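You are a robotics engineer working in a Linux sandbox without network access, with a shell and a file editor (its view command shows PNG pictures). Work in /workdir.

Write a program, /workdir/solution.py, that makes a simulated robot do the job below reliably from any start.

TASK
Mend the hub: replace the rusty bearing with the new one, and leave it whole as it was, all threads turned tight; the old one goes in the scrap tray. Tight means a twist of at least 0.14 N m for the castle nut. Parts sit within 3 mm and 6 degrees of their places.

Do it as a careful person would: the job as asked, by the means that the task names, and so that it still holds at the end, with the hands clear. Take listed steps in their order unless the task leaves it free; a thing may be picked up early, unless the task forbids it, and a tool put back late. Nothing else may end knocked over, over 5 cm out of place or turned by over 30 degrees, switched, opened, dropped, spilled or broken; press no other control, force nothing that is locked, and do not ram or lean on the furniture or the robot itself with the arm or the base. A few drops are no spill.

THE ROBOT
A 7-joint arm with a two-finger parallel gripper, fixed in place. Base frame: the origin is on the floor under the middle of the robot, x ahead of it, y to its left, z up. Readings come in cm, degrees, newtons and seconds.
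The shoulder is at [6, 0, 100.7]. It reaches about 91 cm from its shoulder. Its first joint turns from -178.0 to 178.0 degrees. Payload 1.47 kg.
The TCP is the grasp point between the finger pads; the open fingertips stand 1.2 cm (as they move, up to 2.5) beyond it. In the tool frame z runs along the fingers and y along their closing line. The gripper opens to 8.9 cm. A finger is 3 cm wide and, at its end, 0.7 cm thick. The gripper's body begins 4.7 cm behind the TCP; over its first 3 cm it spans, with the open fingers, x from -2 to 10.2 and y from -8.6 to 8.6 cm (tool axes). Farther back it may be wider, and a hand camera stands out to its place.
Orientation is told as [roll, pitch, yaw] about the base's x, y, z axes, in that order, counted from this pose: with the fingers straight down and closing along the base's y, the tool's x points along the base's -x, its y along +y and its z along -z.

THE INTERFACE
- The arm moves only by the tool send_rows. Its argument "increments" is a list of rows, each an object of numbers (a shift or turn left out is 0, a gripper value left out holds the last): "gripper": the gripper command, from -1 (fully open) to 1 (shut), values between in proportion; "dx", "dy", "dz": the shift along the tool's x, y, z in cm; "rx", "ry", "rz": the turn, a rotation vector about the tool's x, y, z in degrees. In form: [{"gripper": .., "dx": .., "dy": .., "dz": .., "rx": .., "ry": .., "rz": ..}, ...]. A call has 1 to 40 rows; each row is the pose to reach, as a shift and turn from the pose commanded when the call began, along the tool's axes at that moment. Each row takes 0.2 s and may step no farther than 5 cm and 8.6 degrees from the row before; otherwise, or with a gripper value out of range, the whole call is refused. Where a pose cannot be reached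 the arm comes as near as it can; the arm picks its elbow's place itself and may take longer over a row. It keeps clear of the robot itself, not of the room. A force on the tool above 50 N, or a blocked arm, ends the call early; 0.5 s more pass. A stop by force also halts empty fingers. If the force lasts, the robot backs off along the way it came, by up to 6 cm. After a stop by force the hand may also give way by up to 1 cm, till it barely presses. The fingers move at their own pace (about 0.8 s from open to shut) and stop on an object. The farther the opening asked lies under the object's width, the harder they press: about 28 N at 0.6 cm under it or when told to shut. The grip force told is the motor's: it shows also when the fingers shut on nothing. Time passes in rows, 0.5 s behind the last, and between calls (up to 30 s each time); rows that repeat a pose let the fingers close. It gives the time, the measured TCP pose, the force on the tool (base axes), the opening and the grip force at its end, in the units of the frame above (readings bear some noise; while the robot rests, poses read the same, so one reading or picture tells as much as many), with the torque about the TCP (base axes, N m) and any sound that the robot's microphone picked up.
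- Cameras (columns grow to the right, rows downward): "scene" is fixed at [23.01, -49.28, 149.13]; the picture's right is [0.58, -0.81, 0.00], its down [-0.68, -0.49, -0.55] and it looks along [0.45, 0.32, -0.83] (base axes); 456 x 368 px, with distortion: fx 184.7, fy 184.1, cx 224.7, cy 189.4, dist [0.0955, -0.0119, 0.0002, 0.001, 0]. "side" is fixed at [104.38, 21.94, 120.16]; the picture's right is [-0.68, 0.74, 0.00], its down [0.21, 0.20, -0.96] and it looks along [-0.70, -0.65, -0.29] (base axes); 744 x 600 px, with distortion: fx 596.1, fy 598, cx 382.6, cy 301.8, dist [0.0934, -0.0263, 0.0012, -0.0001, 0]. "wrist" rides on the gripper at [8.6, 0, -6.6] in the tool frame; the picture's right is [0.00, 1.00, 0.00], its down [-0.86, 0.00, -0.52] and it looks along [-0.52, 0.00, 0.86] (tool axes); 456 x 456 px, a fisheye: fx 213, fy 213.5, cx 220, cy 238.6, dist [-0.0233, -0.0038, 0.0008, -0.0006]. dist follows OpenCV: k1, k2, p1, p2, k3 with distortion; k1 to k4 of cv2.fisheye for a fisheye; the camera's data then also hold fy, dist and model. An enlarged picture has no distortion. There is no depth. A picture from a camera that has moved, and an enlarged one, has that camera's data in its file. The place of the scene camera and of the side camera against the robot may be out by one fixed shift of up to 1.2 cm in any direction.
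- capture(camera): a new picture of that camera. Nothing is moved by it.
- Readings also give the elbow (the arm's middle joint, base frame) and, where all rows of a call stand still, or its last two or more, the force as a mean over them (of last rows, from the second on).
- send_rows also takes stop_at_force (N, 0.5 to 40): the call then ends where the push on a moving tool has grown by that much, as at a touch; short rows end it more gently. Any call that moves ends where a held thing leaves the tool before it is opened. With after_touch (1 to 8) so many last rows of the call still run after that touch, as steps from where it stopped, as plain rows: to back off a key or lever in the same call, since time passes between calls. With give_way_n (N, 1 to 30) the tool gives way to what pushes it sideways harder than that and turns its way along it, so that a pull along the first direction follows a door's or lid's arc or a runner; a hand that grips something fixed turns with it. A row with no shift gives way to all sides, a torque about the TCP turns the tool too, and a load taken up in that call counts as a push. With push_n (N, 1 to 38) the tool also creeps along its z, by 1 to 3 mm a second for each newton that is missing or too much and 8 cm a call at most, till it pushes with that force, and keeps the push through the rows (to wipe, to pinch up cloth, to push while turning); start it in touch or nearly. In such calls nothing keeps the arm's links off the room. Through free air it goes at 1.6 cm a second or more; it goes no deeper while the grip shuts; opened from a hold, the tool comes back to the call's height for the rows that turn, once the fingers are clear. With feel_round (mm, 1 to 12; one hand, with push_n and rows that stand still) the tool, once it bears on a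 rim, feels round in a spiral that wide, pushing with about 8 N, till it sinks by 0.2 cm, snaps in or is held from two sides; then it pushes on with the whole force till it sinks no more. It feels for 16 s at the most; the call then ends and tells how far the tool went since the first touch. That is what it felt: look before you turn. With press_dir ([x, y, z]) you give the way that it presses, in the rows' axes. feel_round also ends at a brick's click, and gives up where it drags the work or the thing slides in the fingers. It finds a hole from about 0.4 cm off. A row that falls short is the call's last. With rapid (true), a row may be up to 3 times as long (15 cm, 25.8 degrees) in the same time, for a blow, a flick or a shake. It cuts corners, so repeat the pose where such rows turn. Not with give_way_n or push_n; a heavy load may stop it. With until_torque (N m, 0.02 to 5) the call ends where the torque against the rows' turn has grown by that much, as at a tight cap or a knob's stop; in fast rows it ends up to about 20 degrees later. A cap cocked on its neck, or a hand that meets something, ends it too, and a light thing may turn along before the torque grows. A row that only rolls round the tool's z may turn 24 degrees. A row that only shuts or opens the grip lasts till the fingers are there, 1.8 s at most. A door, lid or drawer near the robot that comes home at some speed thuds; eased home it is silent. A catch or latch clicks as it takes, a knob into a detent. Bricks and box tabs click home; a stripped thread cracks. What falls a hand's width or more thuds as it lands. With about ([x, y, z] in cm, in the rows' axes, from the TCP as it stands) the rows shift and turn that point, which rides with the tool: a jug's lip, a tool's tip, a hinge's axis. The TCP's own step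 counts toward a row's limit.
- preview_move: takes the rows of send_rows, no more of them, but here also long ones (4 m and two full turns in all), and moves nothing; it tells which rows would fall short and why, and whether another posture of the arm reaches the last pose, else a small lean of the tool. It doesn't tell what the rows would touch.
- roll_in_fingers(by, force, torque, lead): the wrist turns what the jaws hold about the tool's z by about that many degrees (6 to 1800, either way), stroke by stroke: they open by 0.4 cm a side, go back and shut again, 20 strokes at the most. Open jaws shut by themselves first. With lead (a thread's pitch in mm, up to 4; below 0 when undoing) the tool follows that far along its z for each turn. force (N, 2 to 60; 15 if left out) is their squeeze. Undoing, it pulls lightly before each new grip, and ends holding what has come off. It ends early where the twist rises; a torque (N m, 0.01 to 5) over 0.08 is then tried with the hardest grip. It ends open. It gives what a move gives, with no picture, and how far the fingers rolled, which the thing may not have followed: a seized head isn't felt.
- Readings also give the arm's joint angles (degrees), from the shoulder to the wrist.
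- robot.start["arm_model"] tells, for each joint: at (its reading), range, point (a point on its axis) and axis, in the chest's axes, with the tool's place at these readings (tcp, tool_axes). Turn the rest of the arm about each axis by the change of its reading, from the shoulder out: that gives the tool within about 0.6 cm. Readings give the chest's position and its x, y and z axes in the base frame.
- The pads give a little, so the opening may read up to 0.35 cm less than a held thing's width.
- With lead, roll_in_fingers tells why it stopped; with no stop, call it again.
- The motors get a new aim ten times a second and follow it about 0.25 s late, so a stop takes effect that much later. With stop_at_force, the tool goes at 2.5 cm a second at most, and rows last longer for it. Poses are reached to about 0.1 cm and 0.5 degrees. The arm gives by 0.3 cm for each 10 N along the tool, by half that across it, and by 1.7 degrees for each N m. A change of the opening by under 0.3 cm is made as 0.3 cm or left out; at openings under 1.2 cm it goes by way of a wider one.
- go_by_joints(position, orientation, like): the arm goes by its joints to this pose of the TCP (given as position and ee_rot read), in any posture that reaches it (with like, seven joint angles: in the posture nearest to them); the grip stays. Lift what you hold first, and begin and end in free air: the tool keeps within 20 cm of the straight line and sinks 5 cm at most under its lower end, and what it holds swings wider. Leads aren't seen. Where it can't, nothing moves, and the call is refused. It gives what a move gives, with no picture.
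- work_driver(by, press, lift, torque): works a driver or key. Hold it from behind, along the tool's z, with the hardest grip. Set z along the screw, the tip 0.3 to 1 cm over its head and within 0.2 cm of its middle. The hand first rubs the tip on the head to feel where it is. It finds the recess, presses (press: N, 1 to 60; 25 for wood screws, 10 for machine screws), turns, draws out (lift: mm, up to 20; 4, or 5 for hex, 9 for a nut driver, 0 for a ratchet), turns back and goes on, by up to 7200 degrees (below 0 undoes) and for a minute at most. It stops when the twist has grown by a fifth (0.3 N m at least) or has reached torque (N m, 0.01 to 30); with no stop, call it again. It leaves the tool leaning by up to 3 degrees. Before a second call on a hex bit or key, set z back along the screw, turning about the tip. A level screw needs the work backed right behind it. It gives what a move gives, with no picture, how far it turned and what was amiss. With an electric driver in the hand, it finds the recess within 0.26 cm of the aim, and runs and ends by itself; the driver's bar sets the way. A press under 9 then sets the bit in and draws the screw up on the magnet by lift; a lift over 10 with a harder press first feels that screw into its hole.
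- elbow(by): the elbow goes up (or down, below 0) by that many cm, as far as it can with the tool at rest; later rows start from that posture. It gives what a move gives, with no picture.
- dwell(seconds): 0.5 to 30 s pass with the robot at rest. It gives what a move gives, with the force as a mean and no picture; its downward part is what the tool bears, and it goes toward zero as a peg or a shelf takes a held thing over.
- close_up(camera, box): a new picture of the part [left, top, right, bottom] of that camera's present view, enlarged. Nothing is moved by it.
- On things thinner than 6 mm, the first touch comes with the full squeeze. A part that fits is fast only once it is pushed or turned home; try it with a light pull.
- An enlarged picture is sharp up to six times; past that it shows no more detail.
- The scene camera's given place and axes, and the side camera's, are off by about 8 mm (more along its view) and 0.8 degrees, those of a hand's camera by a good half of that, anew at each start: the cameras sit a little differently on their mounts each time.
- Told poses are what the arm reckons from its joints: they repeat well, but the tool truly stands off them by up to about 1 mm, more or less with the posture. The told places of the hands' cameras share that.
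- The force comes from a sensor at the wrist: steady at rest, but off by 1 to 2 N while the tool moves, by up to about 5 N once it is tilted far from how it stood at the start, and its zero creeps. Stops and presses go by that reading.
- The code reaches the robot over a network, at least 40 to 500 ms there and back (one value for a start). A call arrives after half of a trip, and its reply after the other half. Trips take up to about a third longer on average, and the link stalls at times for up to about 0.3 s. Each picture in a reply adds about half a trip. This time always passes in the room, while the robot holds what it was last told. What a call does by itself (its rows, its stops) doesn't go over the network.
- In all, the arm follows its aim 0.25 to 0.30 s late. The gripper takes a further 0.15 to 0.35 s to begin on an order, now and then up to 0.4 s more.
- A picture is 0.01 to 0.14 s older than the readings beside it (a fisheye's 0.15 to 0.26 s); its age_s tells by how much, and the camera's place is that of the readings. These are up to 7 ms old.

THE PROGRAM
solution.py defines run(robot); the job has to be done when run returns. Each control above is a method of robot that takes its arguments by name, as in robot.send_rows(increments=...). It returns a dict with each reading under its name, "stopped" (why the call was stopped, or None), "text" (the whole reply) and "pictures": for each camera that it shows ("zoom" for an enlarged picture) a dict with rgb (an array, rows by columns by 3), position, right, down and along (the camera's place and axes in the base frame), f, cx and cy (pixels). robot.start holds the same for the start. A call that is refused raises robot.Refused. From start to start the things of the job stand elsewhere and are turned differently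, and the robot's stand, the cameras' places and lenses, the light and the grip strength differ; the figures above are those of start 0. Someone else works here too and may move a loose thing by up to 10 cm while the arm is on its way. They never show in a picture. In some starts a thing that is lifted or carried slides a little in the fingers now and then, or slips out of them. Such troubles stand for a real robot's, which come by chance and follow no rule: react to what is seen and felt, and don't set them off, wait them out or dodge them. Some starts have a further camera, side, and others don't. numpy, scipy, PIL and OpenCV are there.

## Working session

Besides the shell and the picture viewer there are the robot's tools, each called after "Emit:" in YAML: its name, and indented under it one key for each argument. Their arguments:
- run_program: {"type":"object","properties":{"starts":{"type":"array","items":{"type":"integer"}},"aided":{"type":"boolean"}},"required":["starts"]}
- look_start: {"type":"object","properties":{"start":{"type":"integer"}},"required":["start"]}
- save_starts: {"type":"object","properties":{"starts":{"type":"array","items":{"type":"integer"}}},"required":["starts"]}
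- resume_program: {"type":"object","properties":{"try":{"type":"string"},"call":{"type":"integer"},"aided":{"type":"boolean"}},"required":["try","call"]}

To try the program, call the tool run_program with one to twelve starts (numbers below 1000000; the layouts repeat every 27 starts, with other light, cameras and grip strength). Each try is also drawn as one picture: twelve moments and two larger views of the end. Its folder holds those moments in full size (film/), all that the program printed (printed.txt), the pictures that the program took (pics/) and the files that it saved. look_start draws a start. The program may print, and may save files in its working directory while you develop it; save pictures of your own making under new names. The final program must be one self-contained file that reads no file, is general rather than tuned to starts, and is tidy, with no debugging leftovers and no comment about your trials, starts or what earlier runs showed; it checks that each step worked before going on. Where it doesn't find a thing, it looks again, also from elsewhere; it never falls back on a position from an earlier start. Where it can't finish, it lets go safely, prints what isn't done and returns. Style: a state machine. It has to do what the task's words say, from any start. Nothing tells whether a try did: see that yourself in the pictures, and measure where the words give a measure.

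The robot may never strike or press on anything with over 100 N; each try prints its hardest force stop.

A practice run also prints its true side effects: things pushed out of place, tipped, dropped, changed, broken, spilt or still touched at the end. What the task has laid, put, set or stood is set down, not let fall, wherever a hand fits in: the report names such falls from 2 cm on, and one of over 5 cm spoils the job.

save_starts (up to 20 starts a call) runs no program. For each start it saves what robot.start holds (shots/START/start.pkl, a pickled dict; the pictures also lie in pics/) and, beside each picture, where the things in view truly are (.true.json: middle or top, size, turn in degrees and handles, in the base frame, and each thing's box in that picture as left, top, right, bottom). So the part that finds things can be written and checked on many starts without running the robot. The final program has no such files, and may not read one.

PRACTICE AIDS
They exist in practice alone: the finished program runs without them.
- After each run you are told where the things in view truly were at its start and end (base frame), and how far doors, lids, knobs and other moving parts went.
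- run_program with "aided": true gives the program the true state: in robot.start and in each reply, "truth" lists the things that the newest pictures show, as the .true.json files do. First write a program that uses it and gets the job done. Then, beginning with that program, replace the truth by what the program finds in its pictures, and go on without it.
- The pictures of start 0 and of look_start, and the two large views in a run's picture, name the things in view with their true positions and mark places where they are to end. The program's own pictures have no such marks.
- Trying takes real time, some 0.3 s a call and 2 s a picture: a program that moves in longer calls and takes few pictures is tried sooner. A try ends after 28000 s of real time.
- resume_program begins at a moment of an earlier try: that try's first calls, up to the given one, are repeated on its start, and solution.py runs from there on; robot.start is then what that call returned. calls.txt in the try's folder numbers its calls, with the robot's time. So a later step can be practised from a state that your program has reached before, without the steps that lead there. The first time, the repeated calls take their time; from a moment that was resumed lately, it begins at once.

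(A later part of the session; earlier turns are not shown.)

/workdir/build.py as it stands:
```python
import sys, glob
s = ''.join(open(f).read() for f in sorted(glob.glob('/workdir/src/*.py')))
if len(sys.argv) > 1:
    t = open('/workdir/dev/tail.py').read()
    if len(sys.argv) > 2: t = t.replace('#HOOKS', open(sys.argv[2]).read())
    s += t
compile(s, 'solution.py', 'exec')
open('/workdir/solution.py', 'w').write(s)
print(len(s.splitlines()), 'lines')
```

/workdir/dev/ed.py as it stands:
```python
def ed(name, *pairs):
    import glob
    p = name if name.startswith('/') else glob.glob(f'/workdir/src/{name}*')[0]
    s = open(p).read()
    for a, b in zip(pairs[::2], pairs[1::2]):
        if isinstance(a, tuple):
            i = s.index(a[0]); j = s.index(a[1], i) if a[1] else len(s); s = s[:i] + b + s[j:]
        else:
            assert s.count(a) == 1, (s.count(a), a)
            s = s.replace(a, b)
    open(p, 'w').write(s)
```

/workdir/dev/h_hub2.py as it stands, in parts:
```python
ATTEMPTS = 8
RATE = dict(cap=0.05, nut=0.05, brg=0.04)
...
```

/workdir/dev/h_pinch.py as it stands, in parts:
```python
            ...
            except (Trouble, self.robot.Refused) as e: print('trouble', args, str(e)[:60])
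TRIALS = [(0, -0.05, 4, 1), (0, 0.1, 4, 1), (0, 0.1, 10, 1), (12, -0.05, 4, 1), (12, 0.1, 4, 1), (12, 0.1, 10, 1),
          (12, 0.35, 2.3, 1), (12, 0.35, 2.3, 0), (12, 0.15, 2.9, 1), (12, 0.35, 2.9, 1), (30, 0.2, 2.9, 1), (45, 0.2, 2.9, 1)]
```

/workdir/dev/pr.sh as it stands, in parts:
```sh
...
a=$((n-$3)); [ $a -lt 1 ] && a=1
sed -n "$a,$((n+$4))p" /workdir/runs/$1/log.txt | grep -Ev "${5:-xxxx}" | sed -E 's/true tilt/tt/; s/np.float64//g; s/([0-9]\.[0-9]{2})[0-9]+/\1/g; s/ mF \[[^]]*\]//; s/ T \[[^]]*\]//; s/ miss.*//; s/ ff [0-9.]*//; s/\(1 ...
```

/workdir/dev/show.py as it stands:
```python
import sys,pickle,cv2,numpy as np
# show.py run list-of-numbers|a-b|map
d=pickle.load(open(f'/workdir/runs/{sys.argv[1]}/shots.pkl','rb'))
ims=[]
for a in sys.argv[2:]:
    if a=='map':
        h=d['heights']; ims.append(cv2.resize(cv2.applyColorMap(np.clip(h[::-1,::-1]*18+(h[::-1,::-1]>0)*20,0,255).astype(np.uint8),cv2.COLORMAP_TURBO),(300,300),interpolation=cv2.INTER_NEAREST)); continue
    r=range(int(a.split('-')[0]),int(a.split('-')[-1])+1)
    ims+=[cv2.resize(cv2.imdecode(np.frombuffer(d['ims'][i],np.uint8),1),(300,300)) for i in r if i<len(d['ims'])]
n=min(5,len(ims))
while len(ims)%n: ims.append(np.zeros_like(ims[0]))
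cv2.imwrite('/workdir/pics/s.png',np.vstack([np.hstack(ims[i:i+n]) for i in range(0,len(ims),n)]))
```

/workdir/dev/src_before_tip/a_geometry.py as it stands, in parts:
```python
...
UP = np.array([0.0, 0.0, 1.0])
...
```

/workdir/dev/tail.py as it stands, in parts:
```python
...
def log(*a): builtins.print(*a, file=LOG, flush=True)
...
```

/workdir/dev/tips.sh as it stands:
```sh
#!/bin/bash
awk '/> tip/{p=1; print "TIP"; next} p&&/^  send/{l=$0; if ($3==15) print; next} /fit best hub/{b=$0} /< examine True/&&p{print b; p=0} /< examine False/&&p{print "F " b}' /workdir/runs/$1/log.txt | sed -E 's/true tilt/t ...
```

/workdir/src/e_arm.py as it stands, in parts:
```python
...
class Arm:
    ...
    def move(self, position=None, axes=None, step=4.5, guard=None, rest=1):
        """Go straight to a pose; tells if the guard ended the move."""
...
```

Emit:
run_program:
  starts: [18,14]
  aided: true

```text
start 18: the program ran to its end; ended at 605 s after 311 calls; force stops 0; side effects: th lock is still touched; picture: runs/054_start18/film.png
truly, at the start (base frame, cm): new bearing middle [48.1, -7.6, 74.8], turned -155.0 degrees; flanged hub body middle [63.0, 25.0, 80.6], turned -90.0 degrees; dust cap middle [63.0, 25.0, 85.5], turned -90.0 degrees; scrap top [64.3, 1.1, 74.4], turned -131.0 degrees; finned cylinder middle [37.0, 15.0, 77.3], turned 0.0 degrees
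truly, at the end (base frame, cm): new bearing middle [48.1, -7.6, 74.8], turned -155.0 degrees; flanged hub body middle [62.9, 24.9, 80.6], turned -90.0 degrees; outer bearing middle [63.0, 25.0, 84.0], turned -90.0 degrees; spindle washer middle [60.1, 38.9, 74.1], turned -90.0 degrees; toothed lock washer middle [37.6, 36.8, 74.1], turned -47.0 degrees; castle nut middle [69.7, 14.0, 74.8], turned 90.0 degrees; dust cap middle [52.5, 14.9, 76.2], turned -91.0 degrees; scrap top [64.3, 1.1, 74.4], turned -131.0 degrees; copper head gasket middle [41.0, 49.0, 74.1], turned -80.0 degrees; finned cylinder middle [37.0, 15.0, 77.3], turned 0.0 degrees; scrap tray middle [64.3, 1.1, 75.5], turned -131.0 degrees
[37.6, 35.9, 74.1] 180 [3.2, 3.0, 0.2]
  0 -0.05    4 1 | 2.46 F0.6 hut on nothing | 2.62 w0.00 ff23 | w0.00 ff23 -
  0  0.10    4 1 | 2.42 F2.6 hut on nothing | 2.67 w0.00 ff20 | w0.00 ff21 -
  0  0.10   10 1 | 2.42 F2.3 hut on nothing | 2.70 w0.00 ff23 | w0.00 ff23 -
 12 -0.05    4 1 | 2.69 F-0.3 d hold nothing | 2.88 w0.00 ff23 | w0.00 ff23 -
 12  0.10    4 1 | 2.67 F2.2 d hold nothing | 2.92 w0.00 ff22 | w0.00 ff23 -
 12  0.10   10 1 | 2.67 F4.6 hut on nothing | 2.88 w0.00 ff22 | w0.00 ff22 -
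ncrements=rows))
             ~~~~~~~~~~~~~~~~~~~~^^^^^^^^^^^^^^^^^
  File "solution.py", line 1841, in call
    log('  ' + name[:4], len(kw.get('increments', [])), kw.get('stop_at_force', ''), short(r), ('miss %s' % (np.array(r['position']) - J[0].arm.position - J[0].arm.axes @ [kw['increments'][-1][k] for k in ('dx', 'dy', 'dz')]) if name == 'send_rows' and not r['stopped'] else ''))
                                                                                                                                                                            ~~~~~~~~~~~~~~~~~~~~^^^
KeyError: 'dx'

start 14: the program ran to its end; ended at 714 s after 313 calls; force stops 0; side effects: th lock is still touched; picture: runs/054_start14/film.png
truly, at the start (base frame, cm): new bearing middle [56.6, -21.2, 74.8], turned 90.0 degrees; flanged hub body middle [69.3, -26.9, 80.6], turned -135.0 degrees; dust cap middle [69.3, -26.9, 85.5], turned -135.0 degrees; scrap top [47.7, -42.9, 74.4], turned -140.0 degrees; finned cylinder middle [43.8, -15.6, 77.3], turned -45.0 degrees; scrap tray middle [47.7, -42.9, 75.5], turned -140.0 degrees
truly, at the end (base frame, cm): new bearing middle [56.6, -21.2, 74.8], turned 90.0 degrees; flanged hub body middle [69.2, -26.8, 80.6], turned -135.0 degrees; spindle washer middle [54.9, -5.0, 74.1], turned -135.0 degrees; toothed lock washer middle [55.2, 8.4, 74.1], turned -133.0 degrees; dust cap middle [62.8, -6.9, 76.2], turned -140.0 degrees; scrap top [47.7, -42.9, 74.4], turned -140.0 degrees; copper head gasket middle [70.7, 5.7, 74.1], turned -125.0 degrees; finned cylinder middle [43.8, -15.6, 77.3], turned -45.0 degrees
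[55.5, 9.0, 74.1] 180 [3.2, 3.0, 0.2]
  0 -0.05    4 1 | 2.43 F0.1 6.0 strokes: 1 | 2.70 w1.30 ff0 | w1.30 ff0 -
  0  0.10    4 1 | 2.40 F3.1 hut on nothing | 2.60 w0.00 ff22 | w0.00 ff23 -
  0  0.10   10 1 | 2.41 F2.5 hut on nothing | 2.68 w0.00 ff22 | w0.00 ff23 -
 12 -0.05    4 1 | 2.66 F0.7 hut on nothing | 2.85 w0.00 ff23 | w0.00 ff23 -
 12  0.10    4 1 | 2.67 F2.1 hut on nothing | 2.93 w0.00 ff21 | w0.00 ff20 -
 12  0.10   10 1 | 2.68 F3.0 hut on nothing | 2.90 w0.00 ff21 | w0.00 ff22 -
 12  0.35  2.3 1 | 2.66 F7.2 | 2.94 w2.16 ff0 | w2.41 ff0 -
ncrements=rows))
             ~~~~~~~~~~~~~~~~~~~~^^^^^^^^^^^^^^^^^
  File "solution.py", line 1841, in call
    log('  ' + name[:4], len(kw.get('increments', [])), kw.get('stop_at_force', ''), short(r), ('miss %s' % (np.array(r['position']) - J[0].arm.position - J[0].arm.axes @ [kw['increments'][-1][k] for k in ('dx', 'dy', 'dz')]) if name == 'send_rows' and not r['stopped'] else ''))
                                                                                                                                                                            ~~~~~~~~~~~~~~~~~~~~^^^
KeyError: 'dx'
```

```bash
cd /workdir; sed -i "s/\[kw\['increments'\]\[-1\]\[k\] for k/[kw['increments'][-1].get(k, 0) for k/" dev/tail.py; python - <<'E'
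s=open('dev/h_pinch.py').read()
s=s[:s.index('TRIALS = [')]+'''TRIALS = [(12, 0.35, 2.3, 1), (12, 0.35, 2.3, 0), (12, 0.15, 2.9, 1), (12, 0.35, 2.85, 1), (12, 0.7, 2.85, 1), (12, 0.7, 2.3, 1), (30, 0.2, 2.85, 1), (30, 0.5, 2.3, 1), (45, 0.2, 2.85, 1), (45, 0.5, 2.3, 1), (6, 0.35, 2.3, 1), (6, 0.7, 2.85, 1)]
'''
open('dev/h_pinch.py','w').write(s)
E
python build.py dev dev/h_pinch.py
```

```text
1973 lines
```

Emit:
run_program:
  starts: [18,14]
  aided: true

```text
start 18: the program ran to its end; ended at 728 s after 397 calls; force stops 0; side effects: none; picture: runs/055_start18/film.png
truly, at the start (base frame, cm): new bearing middle [48.1, -7.6, 74.8], turned -155.0 degrees; flanged hub body middle [63.0, 25.0, 80.6], turned -90.0 degrees; dust cap middle [63.0, 25.0, 85.5], turned -90.0 degrees; scrap top [64.3, 1.1, 74.4], turned -131.0 degrees; finned cylinder middle [37.0, 15.0, 77.3], turned 0.0 degrees
truly, at the end (base frame, cm): new bearing middle [48.1, -7.6, 74.8], turned -155.0 degrees; flanged hub body middle [62.9, 24.8, 80.6], turned -90.0 degrees; outer bearing middle [63.0, 24.9, 84.0], turned -90.0 degrees; spindle washer middle [59.6, 11.5, 74.1], turned -90.0 degrees; toothed lock washer middle [37.5, 34.7, 74.1], turned -63.0 degrees; dust cap middle [52.6, 15.1, 76.2], turned -90.0 degrees; scrap top [64.3, 1.1, 74.4], turned -131.0 degrees; copper head gasket middle [41.0, 49.0, 74.1], turned -80.0 degrees; finned cylinder middle [37.0, 15.0, 77.3], turned 0.0 degrees; scrap tray middle [64.3, 1.1, 75.5], turned -131.0 degrees
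[37.9, 35.4, 74.1] 180 [3.2, 3.0, 0.2]
 12  0.35  2.3 1 | 2.65 F5.8 | 2.90 w2.00 ff0 | w2.26 ff0 -
 12  0.35  2.3 0 | 2.64 F6.2 | 2.93 w2.04 ff0 | w2.37 ff0 -
 12  0.15  2.9 1 | 2.65 F2.2 | 2.90 w2.96 ff0 | w2.96 ff0 -
 12  0.35 2.85 1 | 2.63 F6.1 | 2.74 w3.07 ff16 | w2.89 ff0 -
 12  0.70 2.85 1 | 2.66 F15.7 | 2.70 w3.15 ff18 | w2.81 ff0 -
 12  0.70  2.3 1 | 2.68 F9.9 | 2.72 w3.11 ff26 | w2.37 ff0 -
 30  0.20 2.85 1 | 2.80 F4.8 | 2.89 w3.11 ff17 | w2.89 ff0 -
 30  0.50  2.3 1 | 2.82 F13.8 | 2.90 w3.11 ff26 | w2.29 ff0 -
 45  0.20 2.85 1 | 2.75 F4.4 | 2.80 w3.11 ff17 | w2.85 ff0 -
 45  0.50  2.3 1 | 2.74 F10.7 | 2.79 w3.15 ff27 | w2.37 ff0 -
  6  0.35  2.3 1 | 2.53 F6.1 | 2.60 w3.18 ff28 | w3.18 ff28 HELD tilt 180
  6  0.70 2.85 1 | 2.54 F12.7 | 2.61 w3.18 ff17 | w3.18 ff18 HELD tilt 180

start 14: the program ran to its end; ended at 867 s after 392 calls; force stops 0; side effects: none; picture: runs/055_start14/film.png
truly, at the start (base frame, cm): new bearing middle [56.6, -21.2, 74.8], turned 90.0 degrees; flanged hub body middle [69.3, -26.9, 80.6], turned -135.0 degrees; dust cap middle [69.3, -26.9, 85.5], turned -135.0 degrees; scrap top [47.7, -42.9, 74.4], turned -140.0 degrees; finned cylinder middle [43.8, -15.6, 77.3], turned -45.0 degrees; scrap tray middle [47.7, -42.9, 75.5], turned -140.0 degrees
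truly, at the end (base frame, cm): new bearing middle [56.6, -21.2, 74.8], turned 90.0 degrees; flanged hub body middle [69.2, -26.8, 80.6], turned -135.0 degrees; spindle washer middle [55.0, -28.9, 74.1], turned -135.0 degrees; toothed lock washer middle [56.7, 6.7, 74.1], turned -111.0 degrees; dust cap middle [62.9, -6.4, 76.2], turned -135.0 degrees; scrap top [47.7, -42.9, 74.4], turned -140.0 degrees; copper head gasket middle [70.7, 5.7, 74.1], turned -125.0 degrees; finned cylinder middle [43.8, -15.6, 77.3], turned -45.0 degrees
[55.8, 7.6, 74.1] 180 [3.2, 3.0, 0.2]
 12  0.35  2.3 1 | 2.68 F5.8 | 2.97 w2.23 ff0 | w2.23 ff0 -
 12  0.35  2.3 0 | 2.68 F6.6 | 2.94 w2.16 ff2 | w2.12 ff0 -
 12  0.15  2.9 1 | 2.68 F3.8 | 2.88 w2.95 ff0 | w2.95 ff0 -
 12  0.35 2.85 1 | 2.69 F5.9 | 2.75 w3.13 ff17 | w2.84 ff0 -
 12  0.70 2.85 1 | 2.65 F11.8 | 2.75 w3.17 ff18 | w2.81 ff0 -
 12  0.70  2.3 1 | 2.68 F12.1 | 2.75 w3.17 ff26 | w2.27 ff0 -
 30  0.20 2.85 1 | 2.85 F4.4 | 3.08 w2.84 ff0 | w2.84 ff0 -
 30  0.50  2.3 1 | 2.82 F11.3 | 2.95 w2.92 ff15 | w2.30 ff0 -
 45  0.20 2.85 1 | 2.76 F6.1 | 2.82 w3.13 ff18 | w3.13 ff18 HELD tilt 180
 45  0.50  2.3 1 | 2.78 F8.9 | 2.82 w3.13 ff20 | w2.23 ff0 -
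  6  0.35  2.3 1 | 2.58 F7.0 | 2.63 w3.20 ff26 | w3.17 ff26 HELD tilt 179
  6  0.70 2.85 1 | 2.53 F10.2 | 2.64 w3.17 ff17 | w3.17 ff17 HELD tilt 180
```

```bash
cd /workdir; python - <<'E'
s=open('dev/h_pinch.py').read()
s=s[:s.index('TRIALS = [')]+'''TRIALS = [(6, 0.35, 2.3, 0), (6, 0.55, 2.3, 0), (-6, 0.35, 2.3, 0), (-6, 0.55, 2.3, 0), (4, 0.35, 2.3, 0), (4, 0.55, 2.3, 0), (2.5, 0.45, 2.3, 0), (8, 0.45, 2.3, 0), (6, 0.45, 2.3, 1), (-5, 0.45, 2.3, 1), (5, 0.45, 2.3, 0), (5, 0.45, 2.3, 0)]
'''
open('dev/h_pinch.py','w').write(s)
E
python build.py dev dev/h_pinch.py
```

```text
1973 lines
```

Emit:
run_program:
  starts: [18,14,0]
  aided: true

```text
start 18: the program ran to its end; ended at 718 s after 393 calls; force stops 0; side effects: none; picture: runs/056_start18/film.png
truly, at the start (base frame, cm): new bearing middle [48.1, -7.6, 74.8], turned -155.0 degrees; flanged hub body middle [63.0, 25.0, 80.6], turned -90.0 degrees; dust cap middle [63.0, 25.0, 85.5], turned -90.0 degrees; scrap top [64.3, 1.1, 74.4], turned -131.0 degrees; finned cylinder middle [37.0, 15.0, 77.3], turned 0.0 degrees
truly, at the end (base frame, cm): new bearing middle [48.1, -7.6, 74.8], turned -155.0 degrees; flanged hub body middle [62.9, 24.9, 80.6], turned -90.0 degrees; outer bearing middle [63.0, 24.9, 84.0], turned -91.0 degrees; spindle washer middle [60.1, 39.0, 74.1], turned -91.0 degrees; toothed lock washer middle [36.3, 36.4, 74.1], turned -71.0 degrees; castle nut middle [69.6, 14.0, 74.8], turned 90.0 degrees; dust cap middle [52.6, 14.9, 76.2], turned -91.0 degrees; scrap top [64.3, 1.1, 74.4], turned -131.0 degrees; copper head gasket middle [41.0, 49.0, 74.1], turned -80.0 degrees; finned cylinder middle [37.0, 15.0, 77.3], turned 0.0 degrees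; scrap tray middle [64.3, 1.1, 75.5], turned -131.0 degrees
[37.1, 36.1, 74.1] 180 [3.2, 3.0, 0.2]
  6  0.35  2.3 0 | 2.55 F5.7 | 2.62 w3.15 ff27 | w2.26 ff0 -
  6  0.55  2.3 0 | 2.49 F9.1 | 2.58 w3.15 ff27 | w2.33 ff0 -
 -6  0.35  2.3 0 | 2.52 F7.0 | 2.58 w3.15 ff27 | w3.15 ff26 HELD tilt 180
 -6  0.55  2.3 0 | 2.58 F9.2 | 2.81 w2.04 ff0 | w2.37 ff0 -
  4  0.35  2.3 0 | 2.48 F5.7 | 2.78 w2.33 ff0 | w2.33 ff0 -
  4  0.55  2.3 0 | 2.51 F13.5 | 2.77 w2.07 ff3 | w2.29 ff0 -
  2  0.45  2.3 0 | 2.51 F9.6 | 2.76 w2.26 ff0 | w2.26 ff0 -
  8  0.45  2.3 0 | 2.59 F7.6 | 2.65 w3.15 ff25 | w3.15 ff25 HELD tilt 180
  6  0.45  2.3 1 | 2.52 F9.0 | 2.61 w3.15 ff28 | w3.15 ff27 HELD tilt 180
 -5  0.45  2.3 1 | 2.47 F7.8 | 2.78 w2.33 ff0 | w2.33 ff0 -
  5  0.45  2.3 0 | 2.52 F8.6 | 2.77 w2.37 ff2 | w2.29 ff0 -
  5  0.45  2.3 0 | 2.48 F8.7 | 2.77 w2.11 ff3 | w2.29 ff0 -

start 14: the program ran to its end; ended at 935 s after 436 calls; force stops 0; side effects: none; picture: runs/056_start14/film.png
truly, at the start (base frame, cm): new bearing middle [56.6, -21.2, 74.8], turned 90.0 degrees; flanged hub body middle [69.3, -26.9, 80.6], turned -135.0 degrees; dust cap middle [69.3, -26.9, 85.5], turned -135.0 degrees; scrap top [47.7, -42.9, 74.4], turned -140.0 degrees; finned cylinder middle [43.8, -15.6, 77.3], turned -45.0 degrees; scrap tray middle [47.7, -42.9, 75.5], turned -140.0 degrees
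truly, at the end (base frame, cm): new bearing middle [56.6, -21.2, 74.8], turned 90.0 degrees; flanged hub body middle [69.2, -26.8, 80.6], turned -135.0 degrees; spindle washer middle [46.5, -30.8, 74.1], turned -127.0 degrees; toothed lock washer middle [61.3, 2.1, 74.1], turned -151.0 degrees; dust cap middle [63.9, -9.4, 76.2], turned -167.0 degrees; scrap top [47.7, -42.9, 74.4], turned -140.0 degrees; copper head gasket middle [70.7, 5.7, 74.1], turned -125.0 degrees; finned cylinder middle [43.8, -15.6, 77.3], turned -45.0 degrees
[58.5, 0.7, 74.1] 0 [3.2, 3.0, 0.2]
  6  0.35  2.3 0 | 2.58 F5.0 | 2.63 w3.17 ff25 | w3.17 ff24 HELD tilt 0
  6  0.55  2.3 0 | 2.55 F8.1 | 2.86 w2.16 ff0 | w2.16 ff0 -
 -6  0.35  2.3 0 | 2.57 F5.7 | 2.87 w2.27 ff0 | w2.27 ff0 -
 -6  0.55  2.3 0 | 2.57 F9.9 | 2.63 w3.17 ff25 | w3.17 ff25 HELD tilt 1
  4  0.35  2.3 0 | 2.55 F6.7 | 2.82 w2.27 ff0 | w2.27 ff0 -
  4  0.55  2.3 0 | 2.51 F8.9 | 2.81 w2.16 ff0 | w2.16 ff0 -
  2  0.45  2.3 0 | 2.54 F9.5 | 2.79 w2.23 ff0 | w2.23 ff0 -
  8  0.45  2.3 0 | 2.62 F7.5 | 2.90 w2.27 ff0 | w2.27 ff0 -
  6  0.45  2.3 1 | 2.57 F7.0 | 2.88 w2.12 ff0 | w2.41 ff0 -
 -5  0.45  2.3 1 | 2.55 F8.0 | 2.78 w2.20 ff0 | w2.30 ff0 -
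  5  0.45  2.3 0 | 2.58 F7.7 | 2.64 w3.17 ff22 | w3.17 ff22 HELD tilt 0
  5  0.45  2.3 0 | 2.57 F8.4 | 2.85 w1.33 ff0 | w2.23 ff0 -

start 0: the program ran to its end; ended at 754 s after 378 calls; force stops 0; side effects: none; picture: runs/056_start0/film.png
truly, at the start (base frame, cm): new bearing middle [46.5, -39.4, 74.8], turned -29.0 degrees; flanged hub body middle [62.2, -41.0, 80.6], turned -135.0 degrees; dust cap middle [62.2, -41.0, 85.5], turned -135.0 degrees; scrap top [49.9, -55.8, 74.4], turned -151.0 degrees; copper head gasket middle [63.7, -8.4, 74.1], turned -125.0 degrees
truly, at the end (base frame, cm): 
[51.6, -19.4, 74.1] 180 [3.2, 3.0, 0.2]
  6  0.35  2.3 0 | 2.47 F6.2 | 2.55 w3.17 ff28 | w2.31 ff0 -
  6  0.55  2.3 0 | 2.51 F8.7 | 2.55 w3.17 ff28 | w2.31 ff0 -
 -6  0.35  2.3 0 | 2.49 F7.3 | 2.75 w2.05 ff0 | w2.31 ff0 -
 -6  0.55  2.3 0 | 2.50 F12.7 | 2.75 w2.01 ff0 | w2.31 ff0 -
  4  0.35  2.3 0 | 2.42 F8.8 | 2.70 w2.38 ff2 | w2.28 ff0 -
  4  0.55  2.3 0 | 2.35 F9.4 | 2.70 w1.95 ff0 | w2.31 ff0 -
  2  0.45  2.3 0 | 2.39 F8.6 | 2.67 w2.08 ff3 | w2.28 ff0 -
  8  0.45  2.3 0 | 2.60 F9.2 | 2.82 w2.01 ff0 | w2.31 ff0 -
  6  0.45  2.3 1 | 2.45 F8.2 | 2.56 w3.17 ff27 | w2.28 ff0 -
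 -5  0.45  2.3 1 | 2.51 F9.3 | 2.70 w1.58 ff5 | w2.28 ff0 -
  5  0.45  2.3 0 | 2.42 F7.3 | 2.72 w2.31 ff2 | w2.24 ff0 -
  5  0.45  2.3 0 | 2.45 F8.4 | 2.51 w3.20 ff28 | w3.20 ff27 HELD tilt 180
```

```bash
cd /workdir/dev; cat > /tmp/e.py <<'E'
from ed import ed
ed('d_', "PINCH_TILT = 12.0                       #", "PINCH_TILT = 6.0                        #")
ed('g_', "arm.move(arm.position - 0.35 * UP)", "arm.move(arm.position - 0.4 * UP)")
ed('h_', """ATTEMPTS = 8
""", """ATTEMPTS = 8
PINCH_ATTEMPTS = 24     # a washer that lies flat gives the pads little hold
""",
"if failures[state] == ATTEMPTS:", "if failures[state] == (PINCH_ATTEMPTS if state == 'complete_stack' else ATTEMPTS):")
E
PYTHONPATH=. python /tmp/e.py; cd ..; sed -i 's/^ATTEMPTS = 8/ATTEMPTS = 5/' dev/h_hub2.py; cat >> dev/h_hub2.py <<'E'
_p2 = print
SEEN = collections.Counter()
def print(*a):
    s = str(a[0])
    if s.startswith('Trouble'):
        SEEN[s] += 1
        if SEEN[s] > 1: return log('PRINT', *a)
        a = (s.split(':', 1)[0][13:30] + ':' + s.split(':', 1)[1][:70],)
    if s.startswith('Not done') or s.startswith('The hub'): a = (s[:40], list(SEEN.values()))
    _p2(*a)
E
python build.py dev dev/h_hub2.py
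```

```text
1957 lines
```

Emit:
run_program:
  starts: [4,6,8,18,20,22]
  aided: true

```text
start 4: the program ran to its end; ended at 582 s after 257 calls; force stops 0; side effects: none; picture: runs/057_start4/film.png
truly, at the start (base frame, cm): new bearing middle [35.8, -45.8, 74.8], turned 92.0 degrees; flanged hub body middle [62.2, -33.9, 80.6], turned -135.0 degrees; dust cap middle [62.2, -33.9, 85.5], turned -135.0 degrees; scrap top [49.2, -53.6, 74.4], turned -132.0 degrees; finned cylinder middle [36.8, -22.6, 77.3], turned -45.0 degrees
truly, at the end (base frame, cm): new bearing middle [35.8, -45.8, 74.8], turned 92.0 degrees; flanged hub body middle [55.6, -21.0, 77.9], turned -160.0 degrees; outer bearing middle [47.0, -11.9, 75.2], turned -114.0 degrees; spindle washer middle [45.7, -11.5, 74.3], turned -147.0 degrees; toothed lock washer middle [43.4, -11.1, 74.1], turned -110.0 degrees; castle nut middle [69.3, -21.5, 74.8], turned -135.0 degrees; dust cap middle [48.2, -35.5, 76.2], turned -135.0 degrees; rusty bearing middle [62.2, -33.9, 78.2], turned -133.0 degrees; scrap top [49.2, -53.6, 74.4], turned -132.0 degrees; finned cylinder middle [36.8, -22.6, 77.3], turned -45.0 degrees; copper head gasket middle [63.7, -1.4, 74.1], turned -125.0 degrees
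DROP hub from h 14.5 r 5.7 went [0.09 2.74 3.74] tilt 160 t 402.0
lifting the hub o: a pose is out of reach
Not done: lifting the hub off; laying th [1, 4]

start 6: the program ran to its end; ended at 930 s after 398 calls; force stops 0; side effects: none; picture: runs/057_start6/film.png
truly, at the start (base frame, cm): new bearing middle [65.6, 17.2, 74.8], turned -65.0 degrees; flanged hub body middle [63.0, 30.0, 80.6], turned -90.0 degrees; dust cap middle [63.0, 30.0, 85.5], turned -90.0 degrees; scrap top [58.9, 5.8, 74.4], turned 85.0 degrees
truly, at the end (base frame, cm): new bearing middle [65.6, 17.2, 74.8], turned -65.0 degrees; flanged hub body middle [23.8, 28.5, 77.2], turned 114.0 degrees; outer bearing middle [42.2, 42.7, 74.8], turned 172.0 degrees; spindle washer middle [44.4, 35.2, 74.1], turned -29.0 degrees; toothed lock washer middle [33.7, 43.2, 74.1], turned 137.0 degrees; castle nut middle [53.6, 23.4, 74.8], turned 89.0 degrees; dust cap middle [72.0, 9.4, 76.2], turned -90.0 degrees; rusty bearing middle [63.0, 30.0, 78.2], turned -94.0 degrees; scrap top [58.9, 5.8, 74.4], turned 85.0 degrees; finned cylinder middle [37.0, 20.0, 77.3], turned 0.0 degrees; copper head gasket middle [41.0, 54.0, 74.1], turned -80.0 degrees
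DROP hub from h 14.5 r 4.7 went [-34.67  -3.07   3.17] tilt 0 t 413.2
lifting the hub o: the hub was not found
Not done: lifting the hub off; laying th [1, 4]

start 8: the program ran to its end; ended at 554 s after 236 calls; force stops 0; side effects: none; picture: runs/057_start8/film.png
truly, at the start (base frame, cm): new bearing middle [48.8, 1.0, 74.8], turned 144.0 degrees; flanged hub body middle [63.0, 20.0, 80.6], turned -90.0 degrees; dust cap middle [63.0, 20.0, 85.5], turned -90.0 degrees; scrap top [64.8, -10.7, 74.4], turned -63.0 degrees; copper head gasket middle [41.0, 44.0, 74.1], turned -80.0 degrees; finned cylinder middle [37.0, 10.0, 77.3], turned 0.0 degrees
truly, at the end (base frame, cm): new bearing middle [48.8, 1.0, 74.8], turned 144.0 degrees; flanged hub body middle [64.6, 15.1, 81.0], turned -102.0 degrees; outer bearing middle [75.0, 6.7, 74.8], turned -130.0 degrees; spindle washer middle [48.5, 10.7, 74.1], turned 114.0 degrees; toothed lock washer middle [47.9, 5.0, 74.1], turned -88.0 degrees; castle nut middle [53.8, 10.5, 74.8], turned 90.0 degrees; dust cap middle [62.7, 35.5, 76.2], turned -90.0 degrees; rusty bearing middle [62.9, 20.0, 78.2], turned -90.0 degrees; scrap top [64.8, -10.7, 74.4], turned -63.0 degrees; finned cylinder middle [37.0, 10.0, 77.3], turned 0.0 degrees; copper head gasket middle [41.0, 44.0, 74.1], turned -80.0 degrees
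DROP hub from h 13.0 r 6.1 went [0.95 1.28 7.  ] tilt 65 t 409.5
lifting the hub o: the fingers were stopped above the hub
Not done: lifting the hub off; laying th [1, 4]

start 18: the program ran to its end; ended at 1672 s after 907 calls; force stops 0; side effects: none; picture: runs/057_start18/film.png
truly, at the start (base frame, cm): new bearing middle [48.1, -7.6, 74.8], turned -155.0 degrees; flanged hub body middle [63.0, 25.0, 80.6], turned -90.0 degrees; dust cap middle [63.0, 25.0, 85.5], turned -90.0 degrees; scrap top [64.3, 1.1, 74.4], turned -131.0 degrees; finned cylinder middle [37.0, 15.0, 77.3], turned 0.0 degrees
truly, at the end (base frame, cm): new bearing middle [63.0, 25.0, 78.2], turned -155.0 degrees; flanged hub body middle [63.1, 25.0, 80.6], turned 180.0 degrees; dust cap middle [63.1, 25.0, 85.5], turned -90.0 degrees; rusty bearing middle [64.3, 1.2, 75.2], turned -108.0 degrees; scrap top [64.3, 1.1, 74.4], turned -131.0 degrees; finned cylinder middle [37.0, 15.0, 77.3], turned 0.0 degrees; copper head gasket middle [41.0, 49.0, 74.1], turned -80.0 degrees
DROP hub from h 14.4 r 4.0 went [-15.2    3.35   3.18] tilt 180 t 407.9
putting the outer: the part slipped out of the fingers
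The hub is mended. [1, 1]

start 20: the program ran to its end; ended at 920 s after 354 calls; force stops 0; side effects: th hub on the floor; picture: runs/057_start20/film.png
truly, at the start (base frame, cm): new bearing middle [47.6, -2.3, 74.8], turned 4.0 degrees; flanged hub body middle [63.0, 20.0, 80.6], turned -90.0 degrees; dust cap middle [63.0, 20.0, 85.5], turned -90.0 degrees; scrap top [60.9, 2.3, 74.4], turned 101.0 degrees; finned cylinder middle [37.0, 10.0, 77.3], turned 0.0 degrees; scrap tray middle [60.9, 2.3, 75.5], turned 101.0 degrees
truly, at the end (base frame, cm): new bearing middle [47.6, -2.3, 74.8], turned 4.0 degrees; flanged hub body middle [11.4, 34.8, 3.2], turned 27.0 degrees; outer bearing middle [38.4, 23.2, 74.8], turned -100.0 degrees; spindle washer middle [44.9, 29.1, 74.1], turned -49.0 degrees; toothed lock washer middle [48.4, 32.2, 74.4], turned 27.0 degrees; castle nut middle [63.0, 34.1, 74.8], turned 90.0 degrees; dust cap middle [72.0, 8.7, 76.2], turned -90.0 degrees; rusty bearing middle [63.0, 20.1, 78.2], turned -49.0 degrees; scrap top [60.9, 2.3, 74.4], turned 101.0 degrees; finned cylinder middle [37.0, 10.0, 77.3], turned 0.0 degrees; copper head gasket middle [41.0, 44.0, 74.1], turned -80.0 degrees; scrap tray middle [60.9, 2.3, 75.5], turned 101.0 degrees
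DROP hub from h 14.5 r 4.8 went [-19.66  10.4    3.4 ] tilt 180 t 453.7
lifting the hub o: the fingers were stopped above the hub
lifting the hub o: the hub was not found
Not done: lifting the hub off; laying th [1, 3, 1]

start 22: the program ran to its end; ended at 543 s after 235 calls; force stops 0; side effects: none; picture: runs/057_start22/film.png
truly, at the start (base frame, cm): new bearing middle [55.9, -32.7, 74.8], turned 122.0 degrees; flanged hub body middle [69.3, -26.9, 80.6], turned -135.0 degrees; dust cap middle [69.3, -26.9, 85.5], turned -135.0 degrees; scrap top [49.9, -47.3, 74.4], turned -118.0 degrees; finned cylinder middle [43.8, -15.6, 77.3], turned -45.0 degrees
truly, at the end (base frame, cm): new bearing middle [55.9, -32.7, 74.8], turned 122.0 degrees; flanged hub body middle [55.8, -4.4, 77.9], turned -93.0 degrees; outer bearing middle [59.1, -12.4, 74.8], turned -151.0 degrees; toothed lock washer middle [56.4, -7.5, 74.1], turned -108.0 degrees; castle nut middle [60.4, -38.6, 74.8], turned 45.0 degrees; dust cap middle [35.3, -31.9, 76.2], turned -135.0 degrees; rusty bearing middle [69.3, -26.8, 78.2], turned -118.0 degrees; scrap top [49.9, -47.3, 74.4], turned -118.0 degrees; finned cylinder middle [43.8, -15.6, 77.3], turned -45.0 degrees; copper head gasket middle [70.7, 5.7, 74.1], turned -125.0 degrees
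DROP hub from h 14.4 r 4.9 went [-11.33  18.07   3.9 ] tilt 132 t 423.2
lifting the hub o: a pose is out of reach
lifting the hub o: the hub is out of reach
Not done: lifting the hub off; laying th [1, 1, 3]
```

```bash
cd /workdir; for r in 4 22 20; do echo == $r; n=$(grep -n "tip_hub" runs/057_start$r/log.txt | head -1 | cut -d: -f1); sed -n "$n,\$p" runs/057_start$r/log.txt | grep -E "tip_hub|^  send|PRINT|preview" | sed -E 's/np.float64//g; s/([0-9]\.[0-9])[0-9]+/\1/g; s/ mF \[[^]]*\]//; s/ T \[[^]]*\]//; s/ miss.*//; s/ ff [0-9.]*//; s/ t:? [0-9.]+//; s/ +/ /g' | cut -c1-210 | awk '{print} /PRINT/{exit}' | tail -7; done
```

```text
== 4
 send 5 p [52.1,-15.9,92.0] r [0.4,42.2,120.1] F [-0.3,-0.7,0.3] w 7.8 j [127.7,5.5,-139.6,139.4,-63.7,30.6,101.7] 
 send 10 p [56.4,-22.4,92.0] r [-0.1,0.1,135.1] F [-0.2,0.2,0.4] w 7.8 j [124.5,-21.6,-143.8,101.5,-14.2,61.4,30.6] 
 send 17 p [56.7,-19.9,92.0] r [0.1,-0.3,-145.1] F [-0.1,-0.2,0.4] w 7.8 j [114.3,-24.8,-128.5,102.7,-21.9,63.1,-41.4] 
 > tip_hub [2] 0.7 [ 53.7 -16.1 74.3] [-0.3 0.9 0. ] 70.4
 preview: would fall short: row 1, 2 (row 1: joint 7 at its end (1 is at the shoulder); short by 0.4 cm and 16.0 degrees; another posture of the arm reaches the last pose
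 send 10 p [57.5,-26.4,92.0] r [-37.3,0.4,-158.2] F [0.0,0.2,0.6] w 3.1 j [135.2,-68.7,-139.8,24.8,-10.7,119.4,-43.7] out of reach,approached as far as the arm can: row 8 (row 8: the arm is stretched; short by 
PRINT lifting the hub o: a pose is out of reach
== 22
 > tip_hub [2] 0.7 [50.5 -4.2 74.2] [-1. 0.0 0. ] 70.1
 preview: would fall short: row 1 (row 1: the arm is stretched; short by 0.2 cm and 8.0 degrees; another posture of the arm reaches the last pose)
 send 15 p [61.2,-4.3,91.9] r [-33.8,-3.3,-102.7] F [-0.9,-0.5,-0.3] w 3.1 j [-8.7,66.0,16.7,22.9,-11.5,125.7,-77.3] out of reach,approached as far as the arm can: row 11 (row 11: the arm is stretched; short by
PRINT lifting the hub o: a pose is out of reach
== 20
 send 11 p [37.4,34.6,91.7] r [-0.1,0.2,179.8] F [-0.3,0.5,0.2] w 7.8 j [43.6,2.6,4.3,122.4,-0.3,54.9,48.3] 
 send 17 p [35.8,36.6,91.8] r [0.0,0.1,-100.3] F [-0.6,0.4,0.1] w 7.8 j [42.2,3.5,8.8,121.3,-0.6,55.1,-28.5] 
 > tip_hub [2] 0.7 [32.0 37.9 75.5 ] [-0.7 0.6 0. ] 84.3
 send 14 p [43.1,28.4,91.7] r [-56.6,0.2,-131.2] F [-0.7,0.1,0.3] w 3.1 j [20.4,24.7,-5.7,103.2,46.1,92.4,-50.0] 
 send 15 7 p [43.0,28.4,85.2] r [-56.5,0.2,-131.2] F [-0.8,0.3,0.4] w 3.1 j [20.3,31.1,-4.7,104.6,46.7,86.6,-55.1] 
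 send 11 4 p [41.0,30.4,83.2] r [-56.5,0.2,-131.1] F [-0.7,0.4,0.0] w 3.1 j [22.1,31.1,-3.1,108.4,48.5,82.1,-56.0] stopped in row 9: TOUCH 
PRINT lifting the hub o: the fingers were stopped above the hub
```

```bash
cd /workdir; n=$(grep -n "DROP" runs/057_start20/log.txt | head -1 | cut -d: -f1); sed -n "$n,\$p" runs/057_start20/log.txt | awk '/fit best hub/{b=$0} /< examine/{print $3, b} /tip_hub|PRINT/{print} /^  send/&&/TOUCH/{print}' | sed -E 's/true tilt/tt/; s/np.float64//g; s/([0-9]\.[0-9])[0-9]+/\1/g; s/ moved \[[^]]*\]//; s/ j \[[^]]*\]//; s/ T \[[^]]*\]//; s/ miss.*//; s/ ff [0-9.]*//; s/ t:? [0-9.]+//; s/ +/ /g' | cut -c1-130 | head -19; python dev/show.py 057_start20 36-43
```

```text
PRINT DROP hub from h 14.5 r 4.8 went [-19.6 10.4 3.4 ] tilt 180
PRINT lifting the hub o: injected
False fit best hub s 0.1 [60.8 26.5 80.1] tilt 100 yaw 93 err [22.1 -8.5 2.4] tt 180 yaw -2.0 #36
True fit best hub s 0.5 [38.6 31.9 80.3] tilt 180 yaw -168 err [-0. 0.0 -0.0] tt 180 yaw -2.0 #42
 > tip_hub [2] 5.4 [36.7 33.5 73.8] [-0.7 0.6 0. ] 44
True fit best hub s 0.5 [35.1 35.2 80.4] tilt 146 yaw 97 err [-0.0 -0.0 -0.1] tt 146 yaw 3.0 #43
 > tip_hub [2] 0.7 [32.0 37.9 75.5 ] [-0.7 0.6 0. ] 84.3
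 send 11 4 p [41.0,30.4,83.2] r [-56.5,0.2,-131.1] F [-0.7,0.4,0.0] w 3.1 stopped in row 9: TOUCH 
PRINT lifting the hub o: the fingers were stopped above the hub
True fit best hub s 0.4 [34.6 35.7 80.4] tilt 146 yaw 151 err [-0.0 -0.0 -0.1] tt 146 yaw 3.0 #45
 > tip_hub [2] 0.7 [31.4 38.4 75.4] [-0.7 0.6 0. ] 84.3
 send 11 4 p [40.3,30.8,83.2] r [-56.2,0.2,-130.7] F [-0.8,0.2,-0.1] w 3.1 stopped in row 9: TOUCH 
PRINT Trouble with lifting the hub off: the fingers were stopped above the hub
True fit best hub s 0.4 [34.3 35.9 80.4] tilt 146 yaw 143 err [-0.0 -0.0 -0.1] tt 146 yaw 3.0 #47
 > tip_hub [2] 0.7 [31.2 38.6 75.4] [-0.7 0.6 0. ] 84.3
 send 11 4 p [40.0,31.0,83.1] r [-56.1,-0.1,-131.2] F [-0.9,0.1,0.2] w 3.1 stopped in row 10: TOUCH 
PRINT Trouble with lifting the hub off: the fingers were stopped above the hub
True fit best hub s 0.5 [30.8 34.9 79.8] tilt 132 yaw 172 err [-0.0 -0.0 -0.2] tt 132 yaw -9.0 #49
 > tip_hub [2] 0.7 [28.1 35.6 74.0] [-0.9 0.2 0. ] 70.2
```

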